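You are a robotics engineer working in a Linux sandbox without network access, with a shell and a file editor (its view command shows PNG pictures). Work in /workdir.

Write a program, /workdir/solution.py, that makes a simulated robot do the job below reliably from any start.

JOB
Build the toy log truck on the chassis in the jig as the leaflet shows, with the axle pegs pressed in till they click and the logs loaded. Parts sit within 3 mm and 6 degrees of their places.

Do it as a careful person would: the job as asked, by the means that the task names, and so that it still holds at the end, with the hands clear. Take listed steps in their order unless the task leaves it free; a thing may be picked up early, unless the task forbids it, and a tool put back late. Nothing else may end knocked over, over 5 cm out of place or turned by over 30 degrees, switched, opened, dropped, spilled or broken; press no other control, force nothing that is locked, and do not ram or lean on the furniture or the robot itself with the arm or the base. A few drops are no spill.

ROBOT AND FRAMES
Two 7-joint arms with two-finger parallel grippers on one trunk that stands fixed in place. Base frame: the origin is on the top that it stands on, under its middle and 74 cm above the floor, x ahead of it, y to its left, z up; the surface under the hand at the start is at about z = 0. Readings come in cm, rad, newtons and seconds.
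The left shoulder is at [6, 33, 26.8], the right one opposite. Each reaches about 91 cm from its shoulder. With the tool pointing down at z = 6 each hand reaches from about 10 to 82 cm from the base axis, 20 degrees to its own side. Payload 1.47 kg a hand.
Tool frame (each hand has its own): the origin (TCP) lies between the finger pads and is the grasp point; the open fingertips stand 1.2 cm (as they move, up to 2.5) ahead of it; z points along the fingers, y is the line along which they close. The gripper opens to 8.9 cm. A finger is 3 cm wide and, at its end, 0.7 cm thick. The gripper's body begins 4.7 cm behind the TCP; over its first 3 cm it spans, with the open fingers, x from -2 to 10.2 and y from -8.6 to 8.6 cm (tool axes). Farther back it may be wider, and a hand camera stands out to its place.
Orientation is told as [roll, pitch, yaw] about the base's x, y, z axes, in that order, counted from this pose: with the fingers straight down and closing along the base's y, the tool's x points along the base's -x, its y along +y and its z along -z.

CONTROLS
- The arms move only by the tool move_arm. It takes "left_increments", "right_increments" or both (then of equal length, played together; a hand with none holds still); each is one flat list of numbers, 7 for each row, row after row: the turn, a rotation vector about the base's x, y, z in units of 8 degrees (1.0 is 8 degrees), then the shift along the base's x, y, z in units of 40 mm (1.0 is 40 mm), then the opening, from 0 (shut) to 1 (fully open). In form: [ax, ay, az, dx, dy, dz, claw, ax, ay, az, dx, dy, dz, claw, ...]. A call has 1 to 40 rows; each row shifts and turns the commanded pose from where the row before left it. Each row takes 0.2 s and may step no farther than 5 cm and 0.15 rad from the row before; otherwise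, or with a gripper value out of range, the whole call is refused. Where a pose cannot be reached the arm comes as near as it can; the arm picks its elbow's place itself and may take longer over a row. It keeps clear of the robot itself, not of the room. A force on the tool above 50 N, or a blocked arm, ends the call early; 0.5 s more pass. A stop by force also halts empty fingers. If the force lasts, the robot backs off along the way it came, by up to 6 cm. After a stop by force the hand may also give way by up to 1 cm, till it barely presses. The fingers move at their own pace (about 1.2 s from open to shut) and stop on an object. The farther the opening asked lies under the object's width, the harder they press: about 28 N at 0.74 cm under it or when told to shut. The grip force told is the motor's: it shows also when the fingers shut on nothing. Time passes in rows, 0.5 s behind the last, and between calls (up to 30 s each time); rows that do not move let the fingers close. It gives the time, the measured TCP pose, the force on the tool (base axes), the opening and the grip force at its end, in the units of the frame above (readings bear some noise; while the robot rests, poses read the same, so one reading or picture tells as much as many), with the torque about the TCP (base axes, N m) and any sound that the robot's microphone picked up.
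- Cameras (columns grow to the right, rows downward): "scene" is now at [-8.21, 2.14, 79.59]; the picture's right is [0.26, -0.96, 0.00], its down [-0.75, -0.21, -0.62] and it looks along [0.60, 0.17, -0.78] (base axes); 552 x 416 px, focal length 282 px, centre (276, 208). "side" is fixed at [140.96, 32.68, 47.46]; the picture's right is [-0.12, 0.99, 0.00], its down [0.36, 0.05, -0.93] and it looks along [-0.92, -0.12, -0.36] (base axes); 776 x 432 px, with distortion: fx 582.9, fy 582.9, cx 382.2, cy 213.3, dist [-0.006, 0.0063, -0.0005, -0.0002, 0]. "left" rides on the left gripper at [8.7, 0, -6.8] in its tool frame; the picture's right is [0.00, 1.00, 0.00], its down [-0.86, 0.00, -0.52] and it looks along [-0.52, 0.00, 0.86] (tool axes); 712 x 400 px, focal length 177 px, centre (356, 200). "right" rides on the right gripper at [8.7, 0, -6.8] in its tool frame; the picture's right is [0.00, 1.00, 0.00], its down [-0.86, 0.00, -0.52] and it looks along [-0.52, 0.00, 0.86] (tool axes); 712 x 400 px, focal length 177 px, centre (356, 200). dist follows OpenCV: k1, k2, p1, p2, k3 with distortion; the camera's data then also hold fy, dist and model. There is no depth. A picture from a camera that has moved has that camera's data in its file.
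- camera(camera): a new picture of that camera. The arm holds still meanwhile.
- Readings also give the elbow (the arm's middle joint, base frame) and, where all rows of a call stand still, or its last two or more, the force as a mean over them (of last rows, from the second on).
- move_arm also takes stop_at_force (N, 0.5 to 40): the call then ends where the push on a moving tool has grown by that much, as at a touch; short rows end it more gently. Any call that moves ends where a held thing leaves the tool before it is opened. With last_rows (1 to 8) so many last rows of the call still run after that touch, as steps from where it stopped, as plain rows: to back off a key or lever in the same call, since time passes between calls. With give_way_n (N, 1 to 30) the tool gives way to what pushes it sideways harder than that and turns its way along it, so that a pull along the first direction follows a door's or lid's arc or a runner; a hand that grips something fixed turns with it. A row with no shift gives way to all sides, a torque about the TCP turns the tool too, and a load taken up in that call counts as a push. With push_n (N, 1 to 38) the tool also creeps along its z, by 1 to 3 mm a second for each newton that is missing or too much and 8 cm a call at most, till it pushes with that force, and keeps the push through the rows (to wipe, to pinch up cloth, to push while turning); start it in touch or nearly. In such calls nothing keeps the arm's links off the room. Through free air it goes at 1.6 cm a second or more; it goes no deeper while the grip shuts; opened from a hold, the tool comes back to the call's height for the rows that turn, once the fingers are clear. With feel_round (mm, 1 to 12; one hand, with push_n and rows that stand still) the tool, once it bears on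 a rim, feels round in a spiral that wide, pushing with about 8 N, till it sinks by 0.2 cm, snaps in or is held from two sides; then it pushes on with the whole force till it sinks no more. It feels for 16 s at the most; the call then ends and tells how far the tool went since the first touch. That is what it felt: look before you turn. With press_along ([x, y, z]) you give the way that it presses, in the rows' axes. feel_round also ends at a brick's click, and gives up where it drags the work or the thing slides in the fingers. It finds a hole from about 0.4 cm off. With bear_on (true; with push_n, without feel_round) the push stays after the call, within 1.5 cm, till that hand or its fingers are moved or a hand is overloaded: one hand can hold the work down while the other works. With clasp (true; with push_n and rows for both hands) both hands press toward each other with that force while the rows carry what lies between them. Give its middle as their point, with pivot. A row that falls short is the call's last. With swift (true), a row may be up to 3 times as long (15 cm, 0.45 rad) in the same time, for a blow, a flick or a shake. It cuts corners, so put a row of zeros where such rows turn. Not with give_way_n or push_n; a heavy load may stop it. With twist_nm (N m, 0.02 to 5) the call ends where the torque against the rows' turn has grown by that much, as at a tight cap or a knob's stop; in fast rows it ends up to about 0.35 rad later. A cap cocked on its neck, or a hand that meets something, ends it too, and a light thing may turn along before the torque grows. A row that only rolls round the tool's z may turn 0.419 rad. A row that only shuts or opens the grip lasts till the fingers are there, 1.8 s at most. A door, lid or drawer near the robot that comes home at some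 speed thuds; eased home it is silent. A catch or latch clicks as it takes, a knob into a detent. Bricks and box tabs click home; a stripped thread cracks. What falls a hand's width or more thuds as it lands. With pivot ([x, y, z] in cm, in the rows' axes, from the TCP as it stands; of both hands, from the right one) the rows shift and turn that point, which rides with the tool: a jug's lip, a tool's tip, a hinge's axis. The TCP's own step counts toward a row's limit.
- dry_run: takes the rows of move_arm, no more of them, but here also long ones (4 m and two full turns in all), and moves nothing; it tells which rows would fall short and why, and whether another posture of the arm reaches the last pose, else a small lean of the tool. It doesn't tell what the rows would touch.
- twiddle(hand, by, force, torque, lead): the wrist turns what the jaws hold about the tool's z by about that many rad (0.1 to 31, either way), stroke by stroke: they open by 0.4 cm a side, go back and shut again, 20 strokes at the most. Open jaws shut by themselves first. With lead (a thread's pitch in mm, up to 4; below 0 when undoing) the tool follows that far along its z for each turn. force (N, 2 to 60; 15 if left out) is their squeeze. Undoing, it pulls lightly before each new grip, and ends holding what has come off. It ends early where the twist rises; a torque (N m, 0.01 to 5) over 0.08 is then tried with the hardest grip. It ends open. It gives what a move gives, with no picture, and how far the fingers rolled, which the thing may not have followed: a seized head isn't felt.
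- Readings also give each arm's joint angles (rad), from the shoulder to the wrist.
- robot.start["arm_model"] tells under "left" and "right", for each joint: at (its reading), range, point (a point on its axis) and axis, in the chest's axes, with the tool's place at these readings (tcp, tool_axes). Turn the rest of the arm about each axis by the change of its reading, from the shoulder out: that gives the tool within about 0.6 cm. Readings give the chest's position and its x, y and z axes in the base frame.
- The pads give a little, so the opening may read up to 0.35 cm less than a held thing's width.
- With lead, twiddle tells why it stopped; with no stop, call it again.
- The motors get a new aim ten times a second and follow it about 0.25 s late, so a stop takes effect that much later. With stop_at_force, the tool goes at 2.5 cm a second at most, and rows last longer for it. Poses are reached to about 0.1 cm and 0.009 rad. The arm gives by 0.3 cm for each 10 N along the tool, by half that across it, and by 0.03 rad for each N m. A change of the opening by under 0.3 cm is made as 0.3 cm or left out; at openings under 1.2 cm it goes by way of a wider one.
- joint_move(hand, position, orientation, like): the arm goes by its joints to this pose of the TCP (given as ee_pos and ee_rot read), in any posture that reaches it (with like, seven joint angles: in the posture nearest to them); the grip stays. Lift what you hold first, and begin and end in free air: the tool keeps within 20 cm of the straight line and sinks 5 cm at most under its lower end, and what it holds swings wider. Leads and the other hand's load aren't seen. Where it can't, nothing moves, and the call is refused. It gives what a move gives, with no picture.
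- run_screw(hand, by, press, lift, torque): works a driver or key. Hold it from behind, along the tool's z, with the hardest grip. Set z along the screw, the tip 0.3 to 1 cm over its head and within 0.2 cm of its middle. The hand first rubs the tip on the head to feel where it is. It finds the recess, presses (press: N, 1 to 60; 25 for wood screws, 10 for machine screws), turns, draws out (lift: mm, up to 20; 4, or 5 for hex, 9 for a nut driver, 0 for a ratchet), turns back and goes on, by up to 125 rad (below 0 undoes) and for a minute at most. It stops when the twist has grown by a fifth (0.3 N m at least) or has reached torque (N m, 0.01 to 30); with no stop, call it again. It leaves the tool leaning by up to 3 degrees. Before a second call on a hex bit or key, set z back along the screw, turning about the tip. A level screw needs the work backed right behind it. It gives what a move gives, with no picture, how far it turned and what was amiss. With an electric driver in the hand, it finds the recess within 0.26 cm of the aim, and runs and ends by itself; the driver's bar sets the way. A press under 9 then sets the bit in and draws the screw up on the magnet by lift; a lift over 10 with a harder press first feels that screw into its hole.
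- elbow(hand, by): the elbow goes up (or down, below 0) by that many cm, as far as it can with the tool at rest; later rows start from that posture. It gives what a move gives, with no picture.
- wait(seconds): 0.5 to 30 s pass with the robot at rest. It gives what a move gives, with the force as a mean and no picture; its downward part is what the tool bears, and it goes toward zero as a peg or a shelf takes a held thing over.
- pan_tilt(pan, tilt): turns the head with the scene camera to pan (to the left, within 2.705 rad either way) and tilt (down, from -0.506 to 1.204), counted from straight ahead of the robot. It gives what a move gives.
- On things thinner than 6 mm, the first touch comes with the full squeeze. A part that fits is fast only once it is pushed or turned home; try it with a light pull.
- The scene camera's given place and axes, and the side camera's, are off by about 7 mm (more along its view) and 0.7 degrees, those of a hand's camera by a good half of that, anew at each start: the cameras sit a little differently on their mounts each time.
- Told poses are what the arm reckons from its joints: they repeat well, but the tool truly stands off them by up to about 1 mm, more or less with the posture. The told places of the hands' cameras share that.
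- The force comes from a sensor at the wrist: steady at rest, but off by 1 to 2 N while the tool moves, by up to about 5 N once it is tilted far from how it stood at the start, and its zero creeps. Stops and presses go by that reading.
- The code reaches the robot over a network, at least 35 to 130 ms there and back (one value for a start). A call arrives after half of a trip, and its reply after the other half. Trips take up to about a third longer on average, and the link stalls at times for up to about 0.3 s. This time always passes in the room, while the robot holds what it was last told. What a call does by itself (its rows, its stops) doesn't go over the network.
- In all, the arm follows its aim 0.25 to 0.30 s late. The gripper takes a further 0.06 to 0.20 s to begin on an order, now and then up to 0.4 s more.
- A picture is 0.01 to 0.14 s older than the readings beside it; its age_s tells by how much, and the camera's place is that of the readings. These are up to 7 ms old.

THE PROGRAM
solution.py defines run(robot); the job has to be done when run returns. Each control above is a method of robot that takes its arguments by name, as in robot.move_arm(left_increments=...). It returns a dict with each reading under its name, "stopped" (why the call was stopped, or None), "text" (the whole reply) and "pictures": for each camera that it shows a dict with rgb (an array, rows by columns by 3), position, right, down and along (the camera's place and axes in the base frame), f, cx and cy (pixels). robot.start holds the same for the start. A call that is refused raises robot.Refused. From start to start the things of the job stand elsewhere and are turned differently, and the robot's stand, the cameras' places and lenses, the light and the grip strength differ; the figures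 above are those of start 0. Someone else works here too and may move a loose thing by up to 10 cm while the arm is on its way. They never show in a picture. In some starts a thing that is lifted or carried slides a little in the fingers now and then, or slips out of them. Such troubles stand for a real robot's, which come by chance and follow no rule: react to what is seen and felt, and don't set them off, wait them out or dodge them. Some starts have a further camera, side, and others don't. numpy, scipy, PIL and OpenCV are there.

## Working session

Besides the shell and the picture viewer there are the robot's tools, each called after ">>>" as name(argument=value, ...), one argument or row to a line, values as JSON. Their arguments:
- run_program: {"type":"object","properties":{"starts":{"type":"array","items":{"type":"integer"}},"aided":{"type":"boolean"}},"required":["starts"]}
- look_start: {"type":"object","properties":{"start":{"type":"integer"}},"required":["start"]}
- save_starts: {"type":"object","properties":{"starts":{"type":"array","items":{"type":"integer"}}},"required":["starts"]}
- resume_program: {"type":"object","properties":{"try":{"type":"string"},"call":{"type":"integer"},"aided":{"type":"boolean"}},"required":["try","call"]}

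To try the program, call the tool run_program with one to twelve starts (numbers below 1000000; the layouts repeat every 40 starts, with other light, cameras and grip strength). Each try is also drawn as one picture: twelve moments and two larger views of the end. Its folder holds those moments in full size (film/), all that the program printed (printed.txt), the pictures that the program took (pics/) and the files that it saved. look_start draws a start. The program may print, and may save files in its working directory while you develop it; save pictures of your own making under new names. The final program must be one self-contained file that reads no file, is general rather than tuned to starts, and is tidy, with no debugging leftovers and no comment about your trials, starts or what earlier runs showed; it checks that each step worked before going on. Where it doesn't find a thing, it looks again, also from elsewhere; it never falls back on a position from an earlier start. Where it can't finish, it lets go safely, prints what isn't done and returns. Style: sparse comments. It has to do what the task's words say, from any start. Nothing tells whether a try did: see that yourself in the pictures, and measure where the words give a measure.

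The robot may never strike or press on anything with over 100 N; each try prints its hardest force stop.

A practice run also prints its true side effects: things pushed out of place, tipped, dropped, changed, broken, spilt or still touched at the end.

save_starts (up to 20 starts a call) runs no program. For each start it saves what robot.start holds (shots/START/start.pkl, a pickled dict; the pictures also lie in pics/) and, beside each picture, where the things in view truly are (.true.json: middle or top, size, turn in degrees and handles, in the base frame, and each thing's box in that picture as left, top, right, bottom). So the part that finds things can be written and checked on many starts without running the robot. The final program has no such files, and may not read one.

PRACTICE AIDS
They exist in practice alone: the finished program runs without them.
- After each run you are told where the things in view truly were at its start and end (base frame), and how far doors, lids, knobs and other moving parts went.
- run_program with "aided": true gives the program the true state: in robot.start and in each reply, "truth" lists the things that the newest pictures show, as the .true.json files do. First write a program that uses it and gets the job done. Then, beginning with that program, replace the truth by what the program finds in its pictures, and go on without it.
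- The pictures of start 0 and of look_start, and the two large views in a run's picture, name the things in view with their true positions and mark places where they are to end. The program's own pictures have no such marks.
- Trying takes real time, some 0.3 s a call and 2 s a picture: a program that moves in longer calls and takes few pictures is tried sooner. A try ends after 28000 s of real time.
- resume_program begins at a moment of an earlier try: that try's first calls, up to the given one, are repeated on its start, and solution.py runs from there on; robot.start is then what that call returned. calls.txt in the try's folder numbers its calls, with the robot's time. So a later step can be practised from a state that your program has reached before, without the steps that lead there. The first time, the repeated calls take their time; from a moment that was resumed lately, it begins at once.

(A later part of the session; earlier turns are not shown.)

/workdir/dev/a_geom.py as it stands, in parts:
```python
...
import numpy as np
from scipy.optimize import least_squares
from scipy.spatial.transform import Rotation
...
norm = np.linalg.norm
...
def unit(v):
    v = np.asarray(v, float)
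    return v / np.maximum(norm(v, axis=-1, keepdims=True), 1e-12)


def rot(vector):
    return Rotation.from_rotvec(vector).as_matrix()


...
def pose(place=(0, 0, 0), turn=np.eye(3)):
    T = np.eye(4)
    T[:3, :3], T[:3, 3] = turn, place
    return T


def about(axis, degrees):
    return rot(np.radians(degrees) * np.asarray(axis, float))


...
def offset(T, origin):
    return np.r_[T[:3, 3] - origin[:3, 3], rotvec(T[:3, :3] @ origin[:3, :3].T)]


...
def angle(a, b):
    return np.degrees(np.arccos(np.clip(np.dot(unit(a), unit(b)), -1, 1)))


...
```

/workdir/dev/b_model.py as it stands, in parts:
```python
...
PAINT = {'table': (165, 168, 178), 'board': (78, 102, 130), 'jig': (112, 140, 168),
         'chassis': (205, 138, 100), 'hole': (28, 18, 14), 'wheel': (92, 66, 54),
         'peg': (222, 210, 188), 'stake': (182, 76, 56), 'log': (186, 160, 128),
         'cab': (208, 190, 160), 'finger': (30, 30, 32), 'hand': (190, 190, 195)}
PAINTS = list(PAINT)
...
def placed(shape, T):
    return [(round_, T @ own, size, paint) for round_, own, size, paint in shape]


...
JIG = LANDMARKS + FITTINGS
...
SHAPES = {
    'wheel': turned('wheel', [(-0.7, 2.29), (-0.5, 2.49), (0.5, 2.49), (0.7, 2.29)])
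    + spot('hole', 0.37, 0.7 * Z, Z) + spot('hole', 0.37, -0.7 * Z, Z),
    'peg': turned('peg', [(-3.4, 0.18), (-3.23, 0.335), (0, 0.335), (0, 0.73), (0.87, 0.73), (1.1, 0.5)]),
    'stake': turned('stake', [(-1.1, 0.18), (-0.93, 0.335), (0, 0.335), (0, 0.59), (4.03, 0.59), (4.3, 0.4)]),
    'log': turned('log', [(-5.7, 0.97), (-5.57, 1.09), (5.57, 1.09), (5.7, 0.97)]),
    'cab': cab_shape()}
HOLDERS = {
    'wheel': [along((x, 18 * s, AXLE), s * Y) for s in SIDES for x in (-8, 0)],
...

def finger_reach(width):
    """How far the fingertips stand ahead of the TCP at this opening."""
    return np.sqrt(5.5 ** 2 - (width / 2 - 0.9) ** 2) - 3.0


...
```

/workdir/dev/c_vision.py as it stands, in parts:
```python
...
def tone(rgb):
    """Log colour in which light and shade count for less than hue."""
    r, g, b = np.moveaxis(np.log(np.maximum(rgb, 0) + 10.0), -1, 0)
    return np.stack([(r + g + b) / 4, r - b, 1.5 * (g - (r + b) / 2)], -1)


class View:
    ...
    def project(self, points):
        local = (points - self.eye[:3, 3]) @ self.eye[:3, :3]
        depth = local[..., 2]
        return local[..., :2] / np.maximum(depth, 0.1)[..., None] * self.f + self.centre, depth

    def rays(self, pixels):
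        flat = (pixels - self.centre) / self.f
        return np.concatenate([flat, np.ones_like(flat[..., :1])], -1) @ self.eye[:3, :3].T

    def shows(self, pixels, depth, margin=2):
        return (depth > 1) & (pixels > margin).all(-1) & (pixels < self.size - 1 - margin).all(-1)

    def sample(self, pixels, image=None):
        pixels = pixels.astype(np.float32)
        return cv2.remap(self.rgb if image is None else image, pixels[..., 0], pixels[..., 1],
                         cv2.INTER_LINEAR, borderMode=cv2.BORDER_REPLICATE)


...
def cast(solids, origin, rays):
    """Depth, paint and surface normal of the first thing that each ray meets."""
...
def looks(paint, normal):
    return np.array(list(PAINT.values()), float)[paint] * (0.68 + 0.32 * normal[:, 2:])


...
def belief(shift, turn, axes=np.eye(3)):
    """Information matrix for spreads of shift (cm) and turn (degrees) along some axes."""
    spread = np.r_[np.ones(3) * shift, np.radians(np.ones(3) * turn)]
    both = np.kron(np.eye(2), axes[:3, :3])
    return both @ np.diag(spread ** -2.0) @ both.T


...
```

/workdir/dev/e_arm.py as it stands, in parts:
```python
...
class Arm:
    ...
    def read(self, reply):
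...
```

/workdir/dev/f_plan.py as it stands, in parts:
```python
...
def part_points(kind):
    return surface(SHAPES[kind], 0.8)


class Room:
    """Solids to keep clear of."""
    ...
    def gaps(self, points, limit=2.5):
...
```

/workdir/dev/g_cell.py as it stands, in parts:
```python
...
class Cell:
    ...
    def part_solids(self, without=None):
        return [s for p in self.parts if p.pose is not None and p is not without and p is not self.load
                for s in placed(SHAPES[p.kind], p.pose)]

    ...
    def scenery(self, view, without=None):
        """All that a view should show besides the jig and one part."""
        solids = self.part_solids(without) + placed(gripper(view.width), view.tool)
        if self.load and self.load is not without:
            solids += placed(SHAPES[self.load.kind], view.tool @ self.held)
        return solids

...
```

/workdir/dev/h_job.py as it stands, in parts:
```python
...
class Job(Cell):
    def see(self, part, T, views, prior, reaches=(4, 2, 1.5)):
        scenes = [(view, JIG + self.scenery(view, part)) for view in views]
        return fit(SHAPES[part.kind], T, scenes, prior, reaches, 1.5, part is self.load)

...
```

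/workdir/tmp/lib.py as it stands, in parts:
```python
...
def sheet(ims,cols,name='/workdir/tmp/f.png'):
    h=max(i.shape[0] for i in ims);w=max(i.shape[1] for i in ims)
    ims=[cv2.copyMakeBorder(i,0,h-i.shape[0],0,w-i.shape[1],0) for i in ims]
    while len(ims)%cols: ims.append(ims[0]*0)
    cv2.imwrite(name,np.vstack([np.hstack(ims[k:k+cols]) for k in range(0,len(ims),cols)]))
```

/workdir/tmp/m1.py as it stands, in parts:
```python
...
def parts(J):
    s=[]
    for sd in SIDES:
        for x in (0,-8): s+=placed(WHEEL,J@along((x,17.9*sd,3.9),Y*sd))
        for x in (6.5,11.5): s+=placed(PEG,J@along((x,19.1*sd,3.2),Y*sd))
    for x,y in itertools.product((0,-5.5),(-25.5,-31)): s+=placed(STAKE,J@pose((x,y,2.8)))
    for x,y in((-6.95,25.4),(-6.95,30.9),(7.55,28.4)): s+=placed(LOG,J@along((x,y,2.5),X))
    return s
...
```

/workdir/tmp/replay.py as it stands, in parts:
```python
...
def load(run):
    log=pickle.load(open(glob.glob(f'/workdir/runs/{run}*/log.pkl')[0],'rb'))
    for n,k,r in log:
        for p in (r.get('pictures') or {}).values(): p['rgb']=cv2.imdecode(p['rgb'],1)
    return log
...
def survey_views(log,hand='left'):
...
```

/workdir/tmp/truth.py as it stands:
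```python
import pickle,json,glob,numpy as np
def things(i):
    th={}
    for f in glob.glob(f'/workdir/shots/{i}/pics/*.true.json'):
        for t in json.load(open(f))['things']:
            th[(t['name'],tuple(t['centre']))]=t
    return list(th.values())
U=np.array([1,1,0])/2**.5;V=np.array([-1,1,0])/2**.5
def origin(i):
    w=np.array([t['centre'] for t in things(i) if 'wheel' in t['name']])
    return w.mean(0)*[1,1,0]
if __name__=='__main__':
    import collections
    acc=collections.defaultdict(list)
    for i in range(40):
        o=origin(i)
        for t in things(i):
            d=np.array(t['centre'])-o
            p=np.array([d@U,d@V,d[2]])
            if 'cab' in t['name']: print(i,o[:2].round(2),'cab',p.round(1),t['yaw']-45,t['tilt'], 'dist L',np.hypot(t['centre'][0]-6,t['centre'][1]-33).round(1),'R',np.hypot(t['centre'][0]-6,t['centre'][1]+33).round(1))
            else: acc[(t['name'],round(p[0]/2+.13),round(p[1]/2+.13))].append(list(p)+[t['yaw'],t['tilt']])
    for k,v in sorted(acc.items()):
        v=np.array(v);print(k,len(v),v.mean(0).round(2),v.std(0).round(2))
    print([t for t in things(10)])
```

View /workdir/start0/pics/000_scene.png

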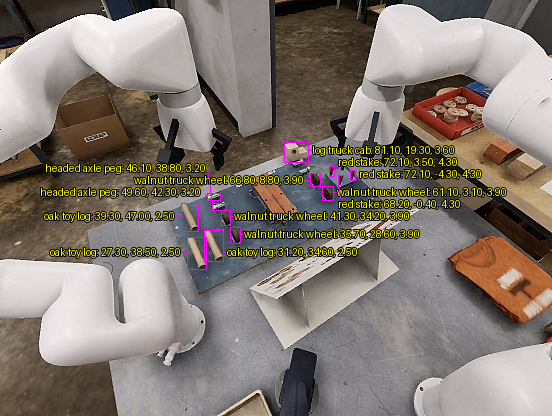

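View /workdir/tmp/leaf.png

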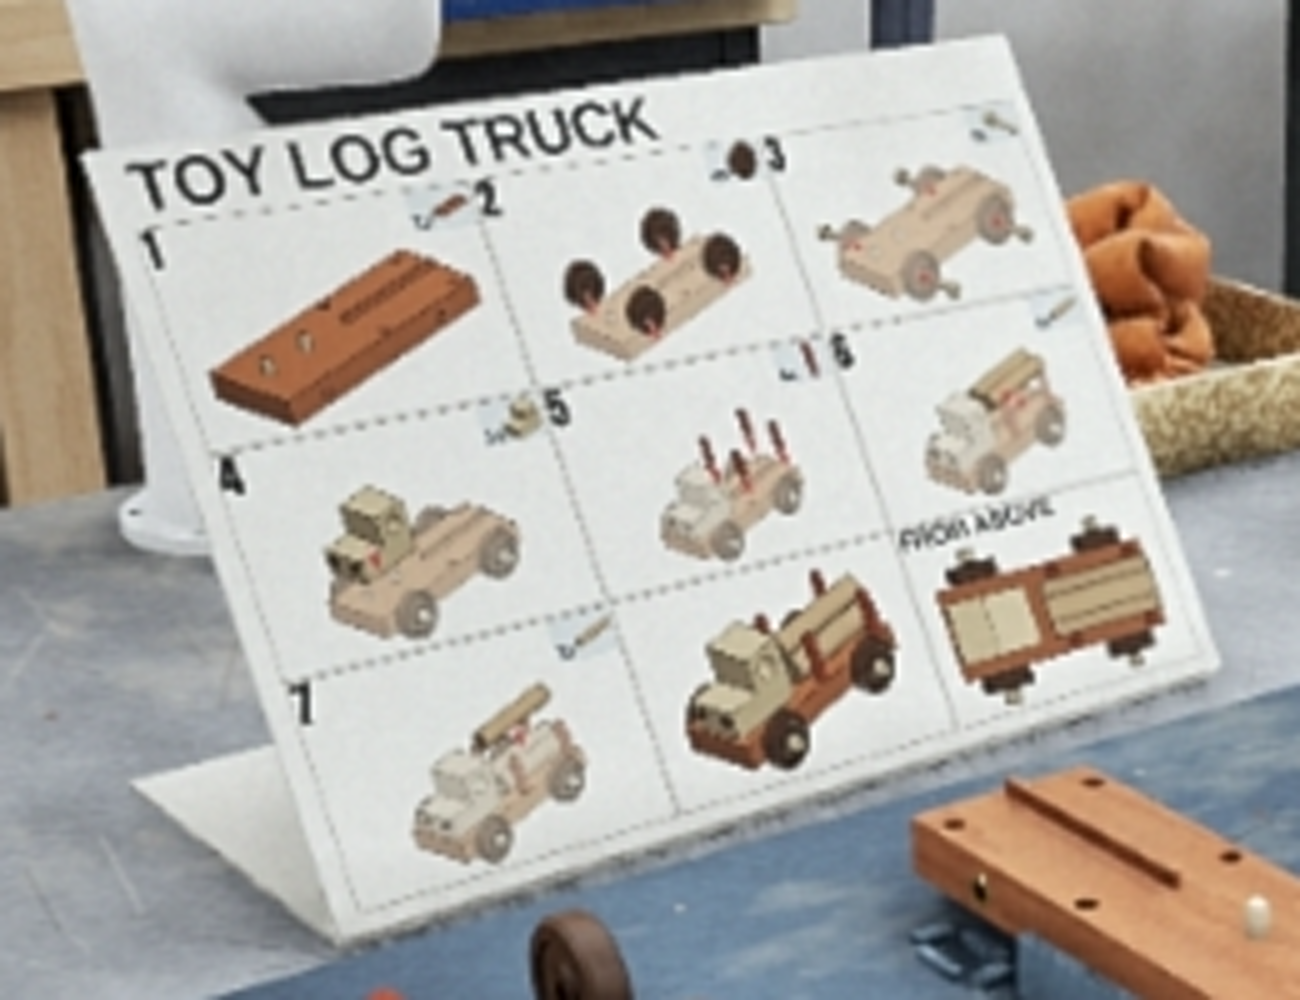

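```bash
cd /workdir && cat >> dev/d_find.py <<'EOF'


class Evidence:
    """For each pixel of a view, whether it looks more like a given paint than like what should be there."""

    def __init__(self, view, solids):
        columns, rows = view.size // 2
        pixels = 2 * np.dstack(np.meshgrid(np.arange(columns), np.arange(rows))) + 0.5
        depth, paint, normal = cast(solids, view.eye[:3, 3], view.rays(pixels.reshape(-1, 2)))
        self.view, self.depth, paint = view, depth.reshape(rows, columns).astype(np.float32), paint.reshape(rows, columns)
        self.tones = tone(cv2.resize(view.rgb, (columns, rows), interpolation=cv2.INTER_AREA))
        expected = tone(looks(paint.ravel(), normal)).reshape(rows, columns, 3)
        casts = []
        for own in np.unique(paint):
            cast_ = np.median((self.tones - expected)[paint == own], axis=0)
            if PAINTS[own] in ('table', 'board', 'chassis') and (paint == own).sum() > 300:
                expected[paint == own] += np.clip(cast_, -0.4, 0.4)
                casts += [cast_] * (2 if PAINTS[own] == 'board' else 1)
        self.cast = np.median(casts, axis=0) if casts else np.zeros(3)
        expected[paint > PAINTS.index('chassis')] += self.cast
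        self.usual = np.min([self.unlike(np.roll(expected, by, axis=(0, 1)))
                             for by in ((0, 0), (0, 1), (0, -1), (1, 0), (-1, 0))], axis=0)
        self.depth[cv2.dilate((paint >= PAINTS.index('finger')).astype(np.uint8), np.ones((5, 5))) > 0] = 0

    def unlike(self, tones):
        light, warmth, green = np.moveaxis(self.tones - tones, -1, 0)
        return (light / np.where(light < 0, 0.55, 0.3)) ** 2 + (warmth / 0.13) ** 2 + (green / 0.12) ** 2

    def votes(self, kind, points):
        """From -1 to 1 for points on a part of this kind, and whether the view can show them."""
        own = tone(0.85 * np.array(PAINT[kind])) + self.cast
        unlike = np.min([self.unlike(own + (0, warmer, 0)) for warmer in (0, 0.12, 0.24)], axis=0)
        image = np.tanh((np.minimum(self.usual, 9) - unlike) / 3).astype(np.float32)
        pixels, depth = self.view.project(points)
        shown = self.view.shows(pixels, depth) & (self.view.sample((pixels - 0.5) / 2, self.depth) > depth - 0.3)
        return self.view.sample((pixels - 0.5) / 2, image) * shown, shown


def occupancy(evidence, kind, axes):
    """On a grid, how well the views agree that a part of this kind is there."""
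    grid = np.stack(np.meshgrid(*axes, indexing='ij'), -1)
    votes, shown = np.sum([e.votes(kind, grid.reshape(len(grid), -1, 3)) for e in evidence], axis=0)
    return (votes / (shown + 0.7)).reshape(grid.shape[:3]), grid


def likely_places(evidence, kind, xs, ys, count):
    step = 0.5
    field, grid = occupancy(evidence, kind, (np.arange(*xs, step), np.arange(*ys, step), np.arange(0.4, 11, step)))
    field = gaussian_filter(field, BULK[kind] / step, mode='constant', cval=-0.3)
    places = []
    while len(places) < count and field.max() > 0:
        places.append(grid.reshape(-1, 3)[field.argmax()])
        field[norm(grid - places[-1], axis=-1) < 2 + 3 * BULK[kind]] = -1
    return places


@functools.lru_cache(None)
def attitudes(kind):
    if kind == 'cab':
        faces = [np.eye(3)] + [about(axis, a) for axis, a in ((X, 90), (X, -90), (Y, 90), (Y, -90), (X, 180))]
        return np.array([about(Z, yaw) @ face for face in faces for yaw in range(0, 360, 15)])
    tilts = (0, 25, 50, 75, 90) + ((105, 130, 155, 180) if kind in ('peg', 'stake') else ())
    return np.array([about(Z, yaw) @ about(Y, tilt) for tilt in tilts for yaw in range(0, 360, 15)])


def likely_poses(evidence, kind, place, room, count):
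    """Poses near a place in which a part would fill its outlines in all views, the best first."""
    points = part_points(kind)
    middle = (points.min(0) + points.max(0)) / 2
    points, step = points - middle, 0.25
    span = np.arange(-1, 1, step / (norm(points, axis=1).max() + 3)) * (norm(points, axis=1).max() + 3)
    field, grid = occupancy(evidence, kind, place[:, None] + span)
    field[room.gaps(grid.reshape(-1, 3), 0.1).reshape(field.shape) < -0.2] = -1
    field = gaussian_filter(field, 0.8)
    points = points[::len(points) // 200 + 1]

    def score(places, turns):
        cells = (places[:, :, None] + turns @ points.T - grid[0, 0, 0][:, None]) / step
        return map_coordinates(field, cells.transpose(1, 0, 2), order=1, cval=-1).mean(1)

    turns, dice = attitudes(kind), np.random.default_rng(0)
    places = np.tile(place, (len(turns), 1))
    scores = score(places, turns)
    for round_, spread in enumerate(np.geomspace(1.0, 0.1, 160)):
        if round_ == 40:
            turns, places, scores = (a[np.argsort(-scores)[:30]] for a in (turns, places, scores))
        new_places = places + dice.normal(0, 0.7 * spread, places.shape)
        new_turns = rot(dice.normal(0, 0.2 * spread * (round_ >= 20), places.shape)) @ turns
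        new_scores = score(new_places, new_turns)
        gain = new_scores > scores
        places[gain], turns, scores[gain] = new_places[gain], np.where(gain[:, None, None], new_turns, turns), new_scores[gain]
    poses = []
    for k in np.argsort(-scores):
        T = pose(places[k] - turns[k] @ middle, turns[k])
        if scores[k] > 0 and not any(near(kind, T, other, 0.8, 12) for other in poses):
            poses.append(T)
    return poses[:count]
EOF
python3 - <<'EOF'
import re
p='/workdir/dev/a_geom.py';s=open(p).read()
s=s.replace("from scipy.optimize import","from scipy.ndimage import gaussian_filter, map_coordinates\nfrom scipy.optimize import")
open(p,'w').write(s)
p='/workdir/dev/b_model.py';s=open(p).read()
s=s.replace("HOLDERS = {","BULK = {'wheel': 0.8, 'peg': 0.4, 'stake': 0.45, 'log': 0.8, 'cab': 1.5}\nHOLDERS = {")
s=s.replace('''

def finger_reach(width):''','''

def near(kind, a, b, distance, degrees):
    """Whether two poses of a part agree so closely, apart from turns that don't show."""
    tilt = np.degrees(norm(offset(a, b)[3:])) if kind == 'cab' else angle(a[:3, 2], b[:3, 2])
    if kind in ('wheel', 'log'):
        tilt = min(tilt, 180 - tilt)
    return norm((a - b)[:3, 3]) < distance and tilt < degrees


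def finger_reach(width):''')
open(p,'w').write(s)
EOF
cat > tmp/t_find.py <<'EOF'
exec(open('/workdir/tmp/replay.py').read())
def find(c,part,views,ev,xs=(-35,35),ys=(-55,55)):
    out=[]
    room=Room(JIG+c.part_solids(part))
    for place in likely_places(ev,part.kind,xs,ys,3):
        for T in likely_poses(ev,part.kind,place,room,4):
            S,sup=c.see(part,T,views,belief(0.6,8),(5,3,1.5))
            out.append((sup,S,T,place))
    return sorted(out,key=lambda o:-o[0])
if __name__=='__main__':
  ims=[]
  for run in sys.argv[1:]:
    log=load(run);c,vs=survey_views(log[:14]);c.__class__=Job;views=list(vs.values())[:5]
    for idx in (-1,1,5,9,13):
        part=c.parts[idx];true=part.pose;part.pose=None
        t=time.time()
        ev=[Evidence(v,JIG+c.scenery(v)) for v in views]
        out=find(c,part,views,ev)
        print(run,part.kind,f'{time.time()-t:.1f}s',None if true is None else true[:3,3],[(round(float(o[0]),2),o[1][:3,3].round(1).tolist(),round(angle(o[1][:3,2],Z))) for o in out[:3]],len(out))
        part.pose=out[0][1] if true is None else true
        if idx==-1:
            for e in ev[::2]:
                g=np.dstack(np.meshgrid(np.arange(712.),np.arange(400.)));pts=e.view.eye[:3,3]+3*e.view.rays(g)
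                im=e.view.rgb[...,::-1].copy();vv=e.votes('cab',pts)[0];im[vv>0.2]=im[vv>.2]*.4+(150,0,150)
                ims.append(im.astype('u1'))
  sheet(ims,3)
EOF
python3 tmp/t_find.py 007_start3 007_start12 007_start17; grep -h " cab " runs/007_*/notes.txt | grep -v " d " | cut -c1-120; python3 - <<'EOF'
import pickle
l=pickle.load(open('/workdir/runs/007_start17/log.pkl','rb'));print([k for k in l[64][2].keys() if not k.startswith(('left','right'))], l[64][2].get('heard'))
EOF
```

```text
007_start3 cab 3.1s None [(0.22, [23.8, 36.6, 0.5], 10), (0.21, [10.6, -28.7, 2.1], 12), (0.2, [23.8, 35.7, 0.8], 26)] 12
007_start3 wheel 2.1s [  0.  -18.    3.9] [(0.57, [-0.1, -18.1, 4.0], 78), (0.46, [-33.8, 7.5, 3.4], 50), (0.44, [-33.3, 7.9, 4.1], 47)] 8
007_start3 peg 2.9s [ 11.5  -19.     3.21] [(0.1, [11.0, -29.0, 2.0], 82), (0.09, [10.4, -28.5, 2.6], 69), (0.09, [10.4, -28.5, 2.6], 68)] 12
007_start3 stake 1.8s [ -5.5 -25.5   2.7] [(0.63, [-5.1, -24.6, 5.4], 130), (0.46, [-5.0, -24.5, 7.1], 161), (0.43, [-5.6, -25.5, 4.1], 30)] 5
007_start3 log 2.6s [-6.95 30.9   2.5 ] [(0.49, [-33.0, 7.8, 5.4], 60), (0.47, [-33.4, 7.5, 5.4], 69), (0.43, [-35.6, 8.8, 3.9], 116)] 10
007_start12 cab 3.2s None [(0.36, [-12.4, -28.9, 1.3], 4), (0.19, [-9.2, -27.4, 6.1], 94), (0.17, [-12.5, -25.1, 5.8], 115)] 12
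007_start12 wheel 1.8s [  0.  -18.    3.9] [(0.57, [-0.1, -18.0, 4.0], 78), (0.47, [-35.1, 8.9, 2.6], 44), (0.42, [-32.1, 7.7, 4.1], 133)] 9
007_start12 peg 2.1s [ 11.5  -19.     3.21] [(0.18, [34.1, -17.0, 8.5], 64), (0.17, [33.1, -17.2, 8.9], 56), (0.14, [34.5, -17.2, 7.8], 131)] 12
007_start12 stake 1.5s [ -5.5 -25.5   2.7] [(0.52, [-5.7, -26.1, 3.8], 37), (0.47, [-5.4, -25.4, 3.9], 27), (0.39, [-5.2, -24.8, 6.4], 157)] 4
007_start12 log 2.6s [-6.95 30.9   2.5 ] [(0.47, [-33.7, 7.9, 4.2], 67), (0.41, [-32.7, 7.7, 4.7], 62), (0.35, [-32.2, 7.3, 5.0], 63)] 12
007_start17 cab 3.5s None [(0.93, [6.8, -24.7, 1.5], 0), (0.5, [6.7, -21.8, 4.0], 82), (0.3, [23.1, 32.5, 2.1], 27)] 12
007_start17 wheel 2.2s [  0.  -18.    3.9] [(0.58, [-0.0, -18.1, 4.0], 102), (0.48, [-28.0, 4.2, 3.2], 56), (0.47, [-27.1, 3.9, 3.9], 52)] 8
007_start17 peg 2.1s [ 11.5  -19.     3.21] [(0.25, [31.9, 28.0, 7.2], 70), (0.21, [31.9, 29.1, 6.7], 103), (0.2, [33.1, 24.7, 5.9], 62)] 12
007_start17 stake 1.5s [ -5.5 -25.5   2.7] [(0.55, [-5.0, -24.5, 7.1], 165), (0.49, [-5.4, -25.3, 4.7], 31), (0.48, [-5.0, -24.6, 7.1], 161)] 5
007_start17 log 2.5s [-6.95 30.9   2.5 ] [(0.27, [31.0, 28.0, 7.6], 70), (0.27, [31.5, 28.8, 7.4], 70), (0.27, [31.4, 28.6, 7.4], 69)] 12
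[12 26s] cab [-12.17 -29.06   1.26] [-12.16 -28.97   1.45] 0.8441129827600073
[12 26s] cab [  6.72 -24.76   1.17] [  6.8  -24.66   1.46] 0.9250313194614154
[12 29s] cab [ 12.04 -30.65   1.25] [ 11.92 -30.63   1.4 ] 0.8755371507374794
[12 25s] cab [  5.59 -25.78   1.3 ] [  5.49 -25.76   1.48] 0.8953544728706592
['stopped', 'text', 't', 'chest position', 'chest axes', 'head pan, tilt', 'heard', 'truth', 'pictures'] snap
```

View /workdir/tmp/f.png

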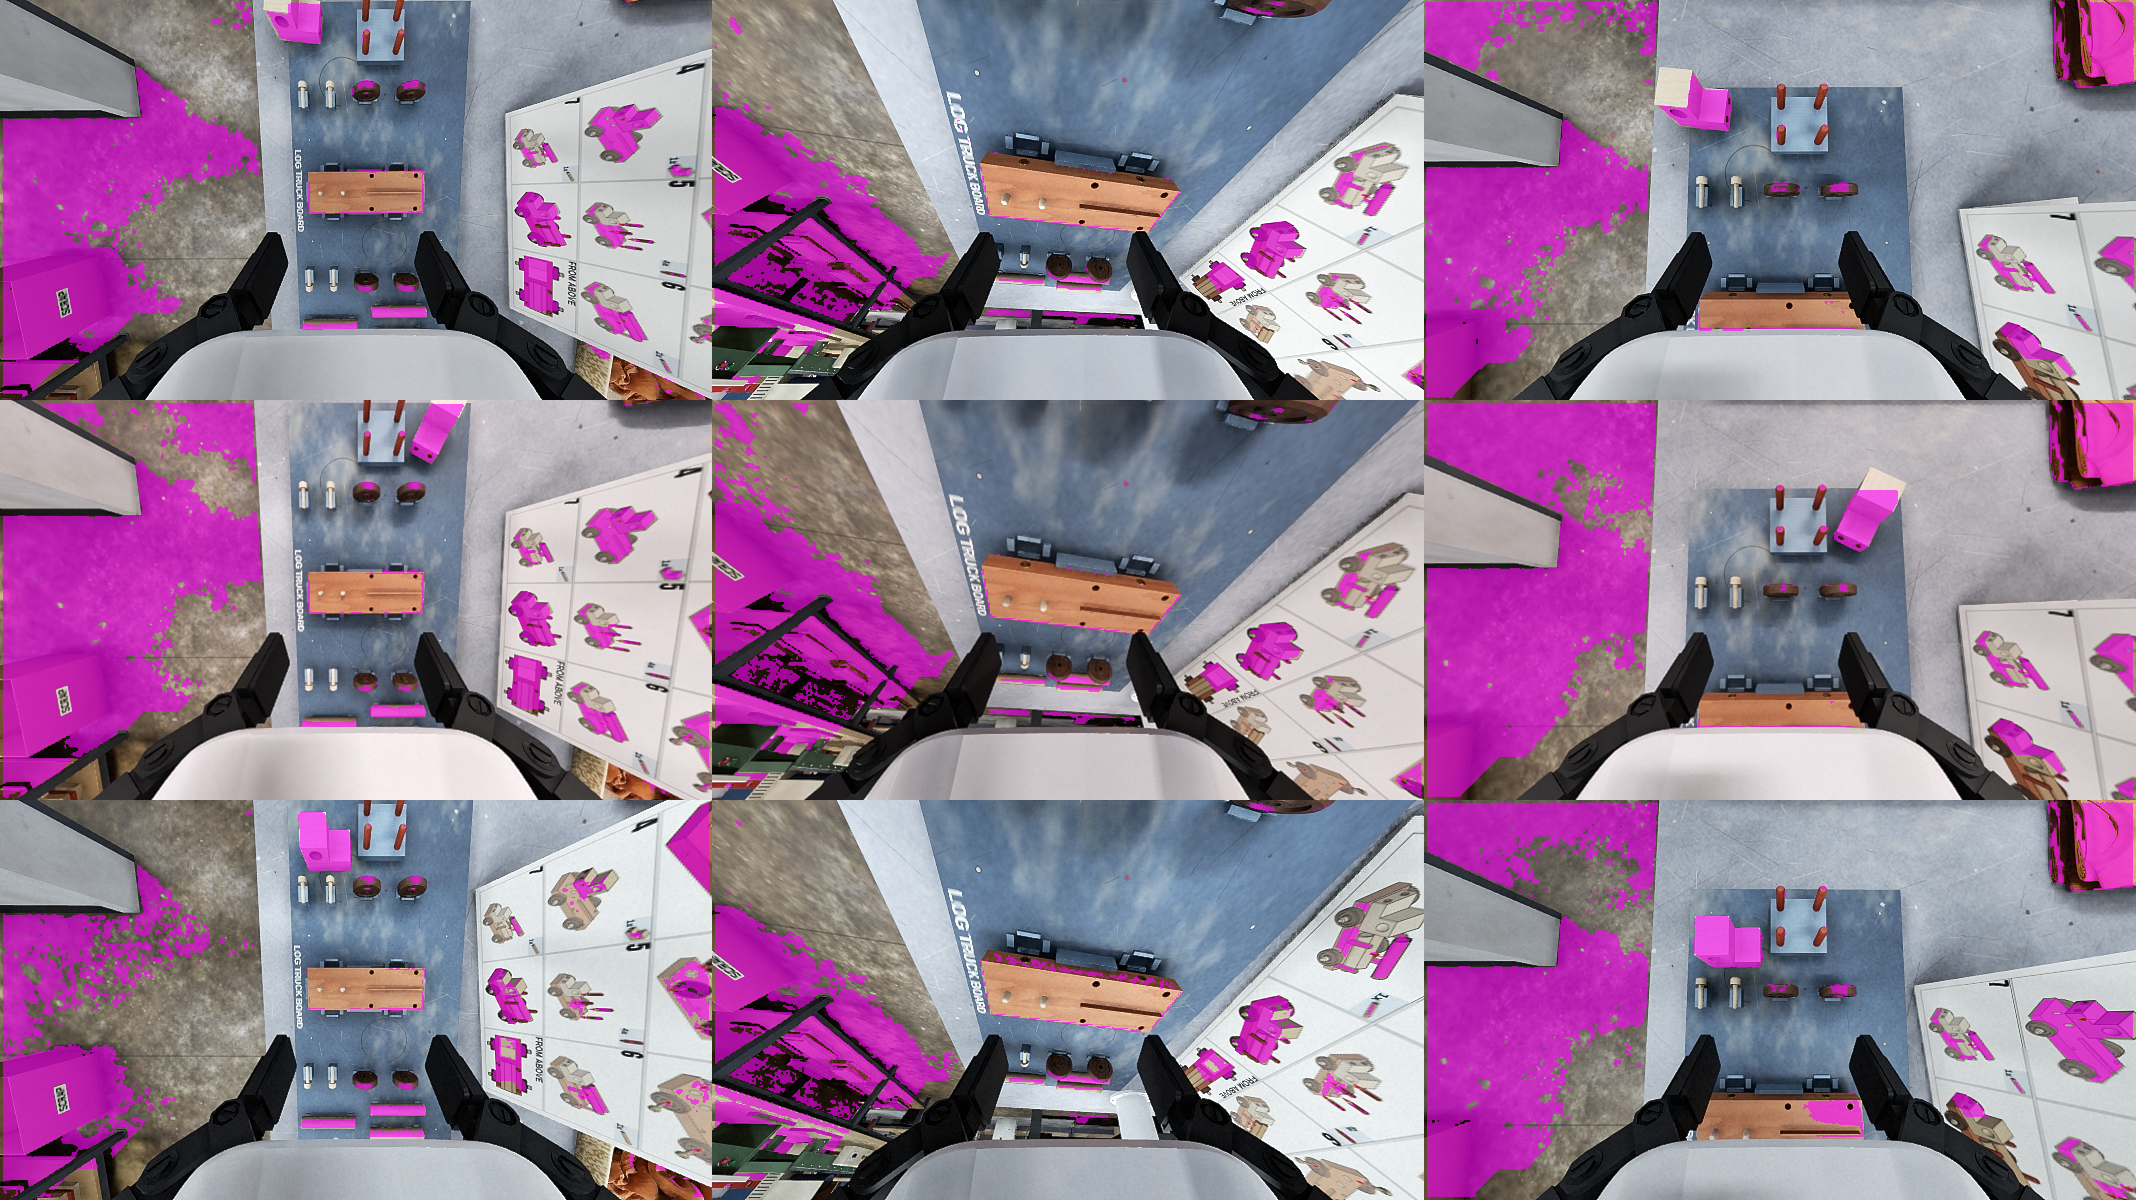

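```bash
cd /workdir && python3 - <<'EOF'
p='/workdir/dev/d_find.py';s=open(p).read()
s=s[:s.index('class Evidence:')]+'''class Evidence:
    """For each pixel of a view, how much more it looks like a kind of part than like what should be there."""

    def __init__(self, view, solids, kind):
        size, eye = view.size // 2, view.eye[:3, 3]
        rays = view.rays(2 * np.dstack(np.meshgrid(*map(np.arange, size))).reshape(-1, 2) + 0.5)
        depth, paint, normal = cast(solids, eye, rays)
        expected = tone(looks(paint, normal))
        tint = tone(cv2.resize(view.rgb, tuple(size), interpolation=cv2.INTER_AREA)).reshape(-1, 3) - expected
        by_board = (np.abs(eye + depth[:, None] * rays - (-2.5, 0, 0)) < (20, 40, 10)).all(1)
        tints = {name: np.median(tint[own], axis=0) for name in ('table', 'board', 'chassis')
                 for own in [by_board & (paint == PAINTS.index(name))] if own.sum() > 200}
        usual = np.median(list(tints.values()) or [np.zeros(3)], axis=0)
        expected += np.array([tints.get(name, usual) for name in PAINTS])[paint]
        depth[paint >= PAINTS.index('finger')] = 0
        expected, depth = (cv2.resize(a.reshape(*size[::-1], -1).astype(np.float32), tuple(view.size),
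                                      interpolation=cv2.INTER_NEAREST) for a in (expected, depth))
        tones = tone(view.rgb)

        def unlike(colours):
            light, warmth, green = np.moveaxis(tones - np.array(colours, np.float32), -1, 0)
            return ((light / np.where(light < 0, 0.55, 0.3)) ** 2 + (warmth / 0.13) ** 2 + (green / 0.12) ** 2).min(0)
        behind = unlike([np.roll(expected, by, axis=(0, 1)) for by in ((0, 0), (0, 2), (0, -2), (2, 0), (-2, 0))])
        own = unlike([[[tone(0.85 * np.array(PAINT[kind])) + usual + (0, warmer, 0)]] for warmer in (-0.08, 0.08, 0.24)])
        self.view, self.depth = view, depth
        self.image = (np.tanh((np.minimum(behind, 9) - own) / 3) * (depth > 0)).astype(np.float32)

    def votes(self, points, image=None):
        """From -1 to 1 for each point, and whether the view can show it."""
        pixels, depth = self.view.project(points)
        shown = self.view.shows(pixels, depth) & (self.view.sample(pixels, self.depth) > depth - 0.4)
        return self.view.sample(pixels, self.image if image is None else image) * shown, shown


def likely_places(evidence, kind, xs, ys, count):
    """Places where the views agree on a blot of the part's colour and size, the best first."""
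    step = BULK[kind] / 2 + 0.15
    grid = np.stack(np.meshgrid(np.arange(*xs, step), np.arange(*ys, step), np.arange(BULK[kind], 9, step),
                                indexing='ij'), -1).reshape(len(np.arange(*xs, step)), -1, 3)
    total, views = 0, 0
    for e in evidence:
        blur = BULK[kind] * e.view.f[0] / e.view.eye[2, 3]
        marks = np.maximum(e.image, 0)
        blots = gaussian_filter(marks, 0.6 * blur) - gaussian_filter(marks, 4 * blur)
        votes, shown = e.votes(grid, blots)
        total, views = total + np.sqrt(np.maximum(votes, 0)), views + shown
    field, grid = (total / (views + 1) - 0.012 * grid[..., 2]).ravel(), grid.reshape(-1, 3)
    places = []
    while len(places) < count and field.max() > 0.22:
        places.append(grid[field.argmax()])
        field[norm(grid - places[-1], axis=1) < 2 + 3 * BULK[kind]] = 0
    return places


@functools.lru_cache(None)
def skin(kind):
    """Points spread evenly over a part, with their normals, and its middle."""
    corners = part_points(kind)
    middle, dice = (corners.min(0) + corners.max(0)) / 2, np.random.default_rng(0)
    shape, radius = placed(SHAPES[kind], pose(1000 * Z - middle)), norm(corners - middle, axis=1).max()
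    found = []
    for way in unit(dice.normal(size=(150, 3))):
        rays = unit(dice.uniform(-radius, radius, (60, 3)) - 200 * way)
        depth, paint, normal = cast(shape, 1000 * Z + 200 * way, rays)
        found.append(np.hstack([200 * way + depth[:, None] * rays, normal])[paint == PAINTS.index(kind)])
    found = dice.permutation(np.vstack(found))[:300]
    return found[:, :3], found[:, 3:], middle


def attitudes(kind):
    if kind == 'cab':
        faces = [np.eye(3)] + [about(axis, a) for axis, a in ((X, 90), (X, -90), (Y, 90), (Y, -90), (X, 180))]
    else:
        faces = [about(Y, tilt) for tilt in (0, 30, 60, 90, 90, 120, 180)]
    return np.array([about(Z, yaw) @ face for face in faces for yaw in range(0, 360, 15)])


def likely_poses(evidence, kind, place, room, count):
    """Resting poses near a place in which a part would explain the most, the best first."""
    points, normals, middle = skin(kind)

    def score(places, turns):
        at, facing = places[:, None] + points @ turns.transpose(0, 2, 1), normals @ turns.transpose(0, 2, 1)
        cover = [e.votes(at)[0] * np.abs((facing * unit(at - e.view.eye[:3, 3])).sum(-1)) for e in evidence]
        lowest = room.gaps(at[:, :100].reshape(-1, 3), 1.5).reshape(len(at), -1).min(1)
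        return 2 * np.mean(cover, axis=(0, 2)) - 0.15 * np.maximum(np.abs(lowest) - 0.15, 0)

    turns, dice = attitudes(kind), np.random.default_rng(0)
    places = np.tile(place, (len(turns), 1))
    scores = score(places, turns)
    for round_, spread in enumerate(np.geomspace(1.2, 0.1, 170)):
        if round_ in (30, 70):
            turns, places, scores = (a[np.argsort(-scores)[:len(a) // 3]] for a in (turns, places, scores))
        new_places = places + dice.normal(0, 0.8 * spread, places.shape)
        new_turns = rot(dice.normal(0, 0.2 * spread * (round_ > 15), places.shape)) @ turns
        new_scores = score(new_places, new_turns)
        gain = new_scores > scores
        places[gain], turns[gain], scores[gain] = new_places[gain], new_turns[gain], new_scores[gain]
    found = []
    for k in np.argsort(-scores):
        T = pose(places[k] - turns[k] @ middle, turns[k])
        if scores[k] > 0 and not any(near(kind, T, other, 0.8, 12) for other, _ in found):
            found.append((T, scores[k]))
    return found[:count]
'''
open(p,'w').write(s)
p='/workdir/dev/a_geom.py';s=open(p).read()
s=s.replace("gaussian_filter, map_coordinates","gaussian_filter")
open(p,'w').write(s)
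EOF
cat > tmp/t_find.py <<'EOF'
exec(open('/workdir/tmp/replay.py').read())
def find(c,part,views,ev,xs=(-22,30),ys=(-50,50)):
    out=[]
    room=Room(JIG+c.part_solids(part))
    for n,place in enumerate(likely_places(ev,part.kind,xs,ys,2)):
        for T,sc in likely_poses(ev,part.kind,place,room,3):
            S,sup=c.see(part,T,views,belief(0.6,8),(5,3,1.5))
            out.append((sup,S,sc,n))
    return sorted(out,key=lambda o:-o[0])
if __name__=='__main__':
  ims=[]
  for run in sys.argv[1:]:
    log=load(run);c,vs=survey_views(log[:14]);c.__class__=Job;views=list(vs.values())[:5]
    for idx in (-1,1,5,9,13):
        part=c.parts[idx];true=part.pose;part.pose=None
        t=time.time()
        ev=[Evidence(v,JIG+c.scenery(v),part.kind) for v in views]
        out=find(c,part,views,ev)
        print(run,part.kind,f'{time.time()-t:.1f}s',None if true is None else true[:3,3],[(round(float(o[0]),2),round(float(o[2]),2),o[3],o[1][:3,3].round(1).tolist(),round(angle(o[1][:3,2],Z))) for o in out[:3]],len(out))
        part.pose=out[0][1] if true is None else true
        if run==sys.argv[1] and idx in(-1,5,13):
            for e in ev[::4]:
                im=e.view.rgb[...,::-1].copy();vv=e.image;im[vv>0.2]=im[vv>.2]*.4+(150,0,150)
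                ims.append(im.astype('u1'))
  sheet(ims,2)
EOF
python3 tmp/t_find.py 007_start3 007_start12 007_start17 007_start6; python3 tmp/truth.py | head -40 | awk '{printf "%s | ", $0; if (NR%2==0) print ""}' | sed 's/dist L//g; s/cab//g; s/  */ /g'
```

```text
007_start3 cab 6.0s None [(0.88, 0.69, 0, [11.9, -30.6, 1.4], 0), (0.33, 0.68, 1, [12.4, -28.2, 3.8], 90), (0.33, 0.69, 0, [12.3, -28.2, 3.9], 90)] 6
007_start3 wheel 6.0s [  0.  -18.    3.9] [(0.94, 0.7, 1, [-0.1, -18.0, 3.9], 90), (0.94, 0.7, 0, [-0.1, -18.0, 3.9], 90)] 2
007_start3 peg 6.5s [ 11.5  -19.     3.21] [(0.92, 0.77, 0, [11.5, -19.0, 3.3], 92), (0.91, 0.78, 1, [11.5, -19.0, 3.3], 92), (0.91, 0.68, 0, [11.5, -19.0, 3.3], 93)] 6
007_start3 stake 6.7s [ -5.5 -25.5   2.7] [(0.82, 0.24, 0, [-5.5, -25.5, 2.8], 2), (0.77, 0.23, 0, [-5.4, -25.3, 2.5], 10), (0.73, 0.28, 1, [-5.6, -25.6, 6.2], 168)] 6
007_start3 log 5.6s [-6.95 30.9   2.5 ] [(0.85, 0.41, 0, [-7.0, 31.0, 2.6], 89), (0.84, 0.4, 1, [-7.0, 31.1, 2.5], 89)] 2
007_start12 cab 5.9s None [(0.47, 0.53, 1, [-11.8, -28.5, 5.4], 172), (0.35, 0.53, 0, [-11.5, -28.0, 6.2], 175), (0.32, 0.56, 0, [-12.7, -28.9, 1.1], 5)] 6
007_start12 wheel 5.8s [  0.  -18.    3.9] [(0.9, 0.6, 1, [-0.1, -18.0, 3.9], 90), (0.89, 0.69, 1, [-0.1, -18.0, 3.9], 90), (0.89, 0.69, 0, [-0.1, -18.0, 3.9], 90)] 3
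007_start12 peg 6.4s [ 11.5  -19.     3.21] [(0.86, 0.63, 0, [11.5, -19.0, 3.4], 91), (0.86, 0.64, 1, [11.5, -18.9, 3.4], 92), (0.85, 0.78, 0, [11.5, -19.0, 3.4], 93)] 6
007_start12 stake 6.8s [ -5.5 -25.5   2.7] [(0.72, 0.14, 0, [-5.7, -25.8, 2.3], 2), (0.67, 0.18, 0, [-5.5, -25.4, 3.1], 5), (0.58, 0.18, 1, [-5.4, -25.3, 3.5], 4)] 6
007_start12 log 5.8s [-6.95 30.9   2.5 ] [(0.88, 0.4, 0, [-7.0, 31.1, 2.5], 89), (0.23, 0.72, 1, [21.5, -34.1, 1.6], 112), (0.11, 0.7, 1, [25.1, -30.8, 3.8], 55)] 4
007_start17 cab 7.0s None [(0.93, 0.79, 0, [6.8, -24.7, 1.5], 0), (0.4, 0.76, 1, [6.8, -22.0, 4.8], 94), (0.37, 0.75, 1, [6.8, -22.2, 3.9], 91)] 6
007_start17 wheel 5.9s [  0.  -18.    3.9] [(0.93, 0.7, 1, [-0.1, -18.0, 3.9], 90), (0.93, 0.7, 0, [-0.1, -18.0, 3.9], 90)] 2
007_start17 peg 6.5s [ 11.5  -19.     3.21] [(0.88, 0.74, 1, [11.5, -18.9, 3.4], 92), (0.87, 0.78, 0, [11.5, -18.9, 3.4], 94), (0.87, 0.79, 1, [11.5, -18.9, 3.4], 94)] 6
007_start17 stake 6.7s [ -5.5 -25.5   2.7] [(0.81, 0.2, 0, [-5.5, -25.4, 2.2], 8), (0.79, 0.22, 0, [-5.5, -25.4, 2.4], 7), (0.7, 0.24, 0, [-5.5, -25.6, 6.2], 166)] 5
007_start17 log 6.1s [-6.95 30.9   2.5 ] [(0.88, 0.64, 0, [-7.0, 31.1, 2.4], 90), (0.87, 0.64, 1, [-7.0, 31.2, 2.4], 90), (0.85, 0.56, 0, [-7.0, 31.1, 2.4], 93)] 3
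007_start6 cab 7.3s None [(0.9, 0.8, 1, [5.5, -25.8, 1.5], 0), (0.9, 0.8, 0, [5.5, -25.8, 1.5], 0), (0.47, 0.68, 1, [5.7, -26.9, 5.8], 144)] 6
007_start6 wheel 6.5s [  0.  -18.    3.9] [(0.91, 0.7, 0, [-0.0, -18.0, 4.0], 90), (0.91, 0.62, 0, [-0.0, -18.0, 4.0], 90), (0.9, 0.71, 1, [-0.0, -18.0, 4.0], 90)] 3
007_start6 peg 6.8s [ 11.5  -19.     3.21] [(0.9, 0.58, 1, [11.5, -19.0, 3.3], 90), (0.89, 0.78, 1, [11.5, -19.0, 3.3], 92), (0.88, 0.66, 1, [11.5, -19.0, 3.3], 93)] 6
007_start6 stake 6.7s [ -5.5 -25.5   2.7] [(0.83, 0.13, 0, [-5.3, -25.0, 2.0], 18), (0.8, 0.18, 1, [-5.5, -25.5, 2.8], 2), (0.77, 0.15, 0, [-5.8, -25.9, 2.7], 8)] 6
007_start6 log 5.7s [-6.95 30.9   2.5 ] [(0.84, 0.71, 0, [-7.0, 31.0, 2.5], 90), (0.44, 0.28, 1, [-26.5, -1.6, 1.9], 103), (0.41, 0.25, 1, [-26.2, -1.6, 2.1], 104)] 4
0 [51.22 18.68] [ 21.6 -20.7 3.6] -11.0 15 76.3 R 91.5 | 1 [51.22 18.68] [ -7.2 -35.3 4.3] 20.0 0 78.8 R 68.6 | 
2 [51.22 18.68] [ 21.8 -26.3 3.7] 83.0 12 81.2 R 93.0 | 3 [51.22 25.78] [ 16. -30.7 4.3] -96.0 0 80.2 R 92.0 | 
4 [51.22 18.68] [-11. -22.2 4.3] -184.0 0 65.2 R 60.1 | 5 [51.22 25.78] [ 19.9 -27.3 4.1] -122.0 16 79.6 R 95.1 | 
6 [51.22 18.68] [ 9.5 -25.8 4.3] 9.0 0 74.8 R 80.9 | 7 [51.22 25.78] [21.6 1.2 2.9] 6.0 0 60.4 R 95.8 | 
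8 [51.22 18.68] [-10.3 -26.9 4.3] 29.0 0 70.0 R 62.4 | 9 [51.22 18.68] [ 15.3 -33.2 4.3] 28.0 0 84.0 R 88.6 | 
10 [47.8 1.12] [ 14.3 -25.9 4.3] -201.0 0 80.8 R 74.8 | 11 [51.22 18.68] [-1.1 -8.7 4.3] 100.0 0 54.9 R 67.5 | 
12 [51.22 25.78] [ -8.1 -29. 4.3] -207.0 0 68.7 R 68.2 | 13 [51.22 25.78] [ -7.8 -10.7 4.3] -51.0 0 51.5 R 65.8 | 
14 [44.15 4.53] [ -0.5 -11.4 4.3] 111.0 0 58.9 R 54.3 | 15 [51.22 18.68] [ -9.5 -26.2 4.3] 30.0 0 69.4 R 62.8 | 
16 [51.22 18.68] [ 10.4 -31. 4.3] -94.0 0 79.9 R 83.2 | 17 [51.22 18.68] [ 10.9 -24.7 4.3] -89.0 0 74.4 R 81.9 | 
18 [51.22 18.68] [18. -9.4 4.3] -119.0 0 65.1 R 86.7 | 19 [51.22 18.68] [ -8.1 -24.7 4.3] 37.0 0 68.2 R 63.7 | 
20 [44.18 25.78] [ 22.2 -32.6 3.5] -192.0 17 78.3 R 92.5 | 21 [51.22 25.78] [ 18. -37.1 3.9] -24.0 13 86.7 R 95.6 | 
22 [51.22 18.68] [ 16.4 -31.9 4.3] -105.0 0 83.3 R 89.2 | 23 [51.22 25.78] [ 14.6 -37.7 3.7] -80.0 25 85.5 R 92.5 | 
24 [44.2 11.65] [ 14.7 -33.8 4.3] -55.0 0 80.4 R 78.9 | 25 [44.12 4.58] [-13.3 -22. 4.3] -157.0 0 69.4 R 46.1 | 
26 [51.22 18.68] [ 18.6 -32. 4.3] 53.0 0 84.4 R 91.3 | 27 [44.12 4.58] [ -8.1 -36.5 4. ] 57.0 17 83.6 R 58.5 | 
28 [51.22 18.68] [ 16.8 -30.9 4.3] -200.0 0 82.7 R 89.3 | 29 [51.22 25.78] [-11.9 -28. 4.3] -37.0 0 66.8 R 64.3 | 
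30 [51.22 25.78] [ 22. -31.4 3.7] 82.0 11 84.2 R 98.0 | 31 [51.22 18.68] [17.7 -9.4 4.3] 125.0 0 64.9 R 86.4 | 
32 [51.22 18.68] [18.3 -9.7 4.3] 43.0 0 65.5 R 87.0 | 33 [51.22 25.78] [-12.4 -12.7 4.3] -139.0 0 51.8 R 61.2 | 
34 [51.22 25.78] [ 21.1 -30.5 3.6] 3.0 21 82.9 R 96.9 | 35 [51.22 25.78] [ 11.2 -33.2 4.3] 7.0 0 79.9 R 87.9 | 
36 [44.15 -2.52] [17.7 -9.9 4.3] 17.0 0 65.0 R 68.0 | 37 [51.22 18.68] [21.6 -0.4 3.6] 10.0 20 60.8 R 90.3 | 
38 [51.22 18.68] [ -0.8 -10.1 4.3] -68.0 0 56.3 R 68.0 | 39 [51.22 25.78] [ -1.6 -11.2 4.3] -172.0 0 54.5 R 71.9 | 
```

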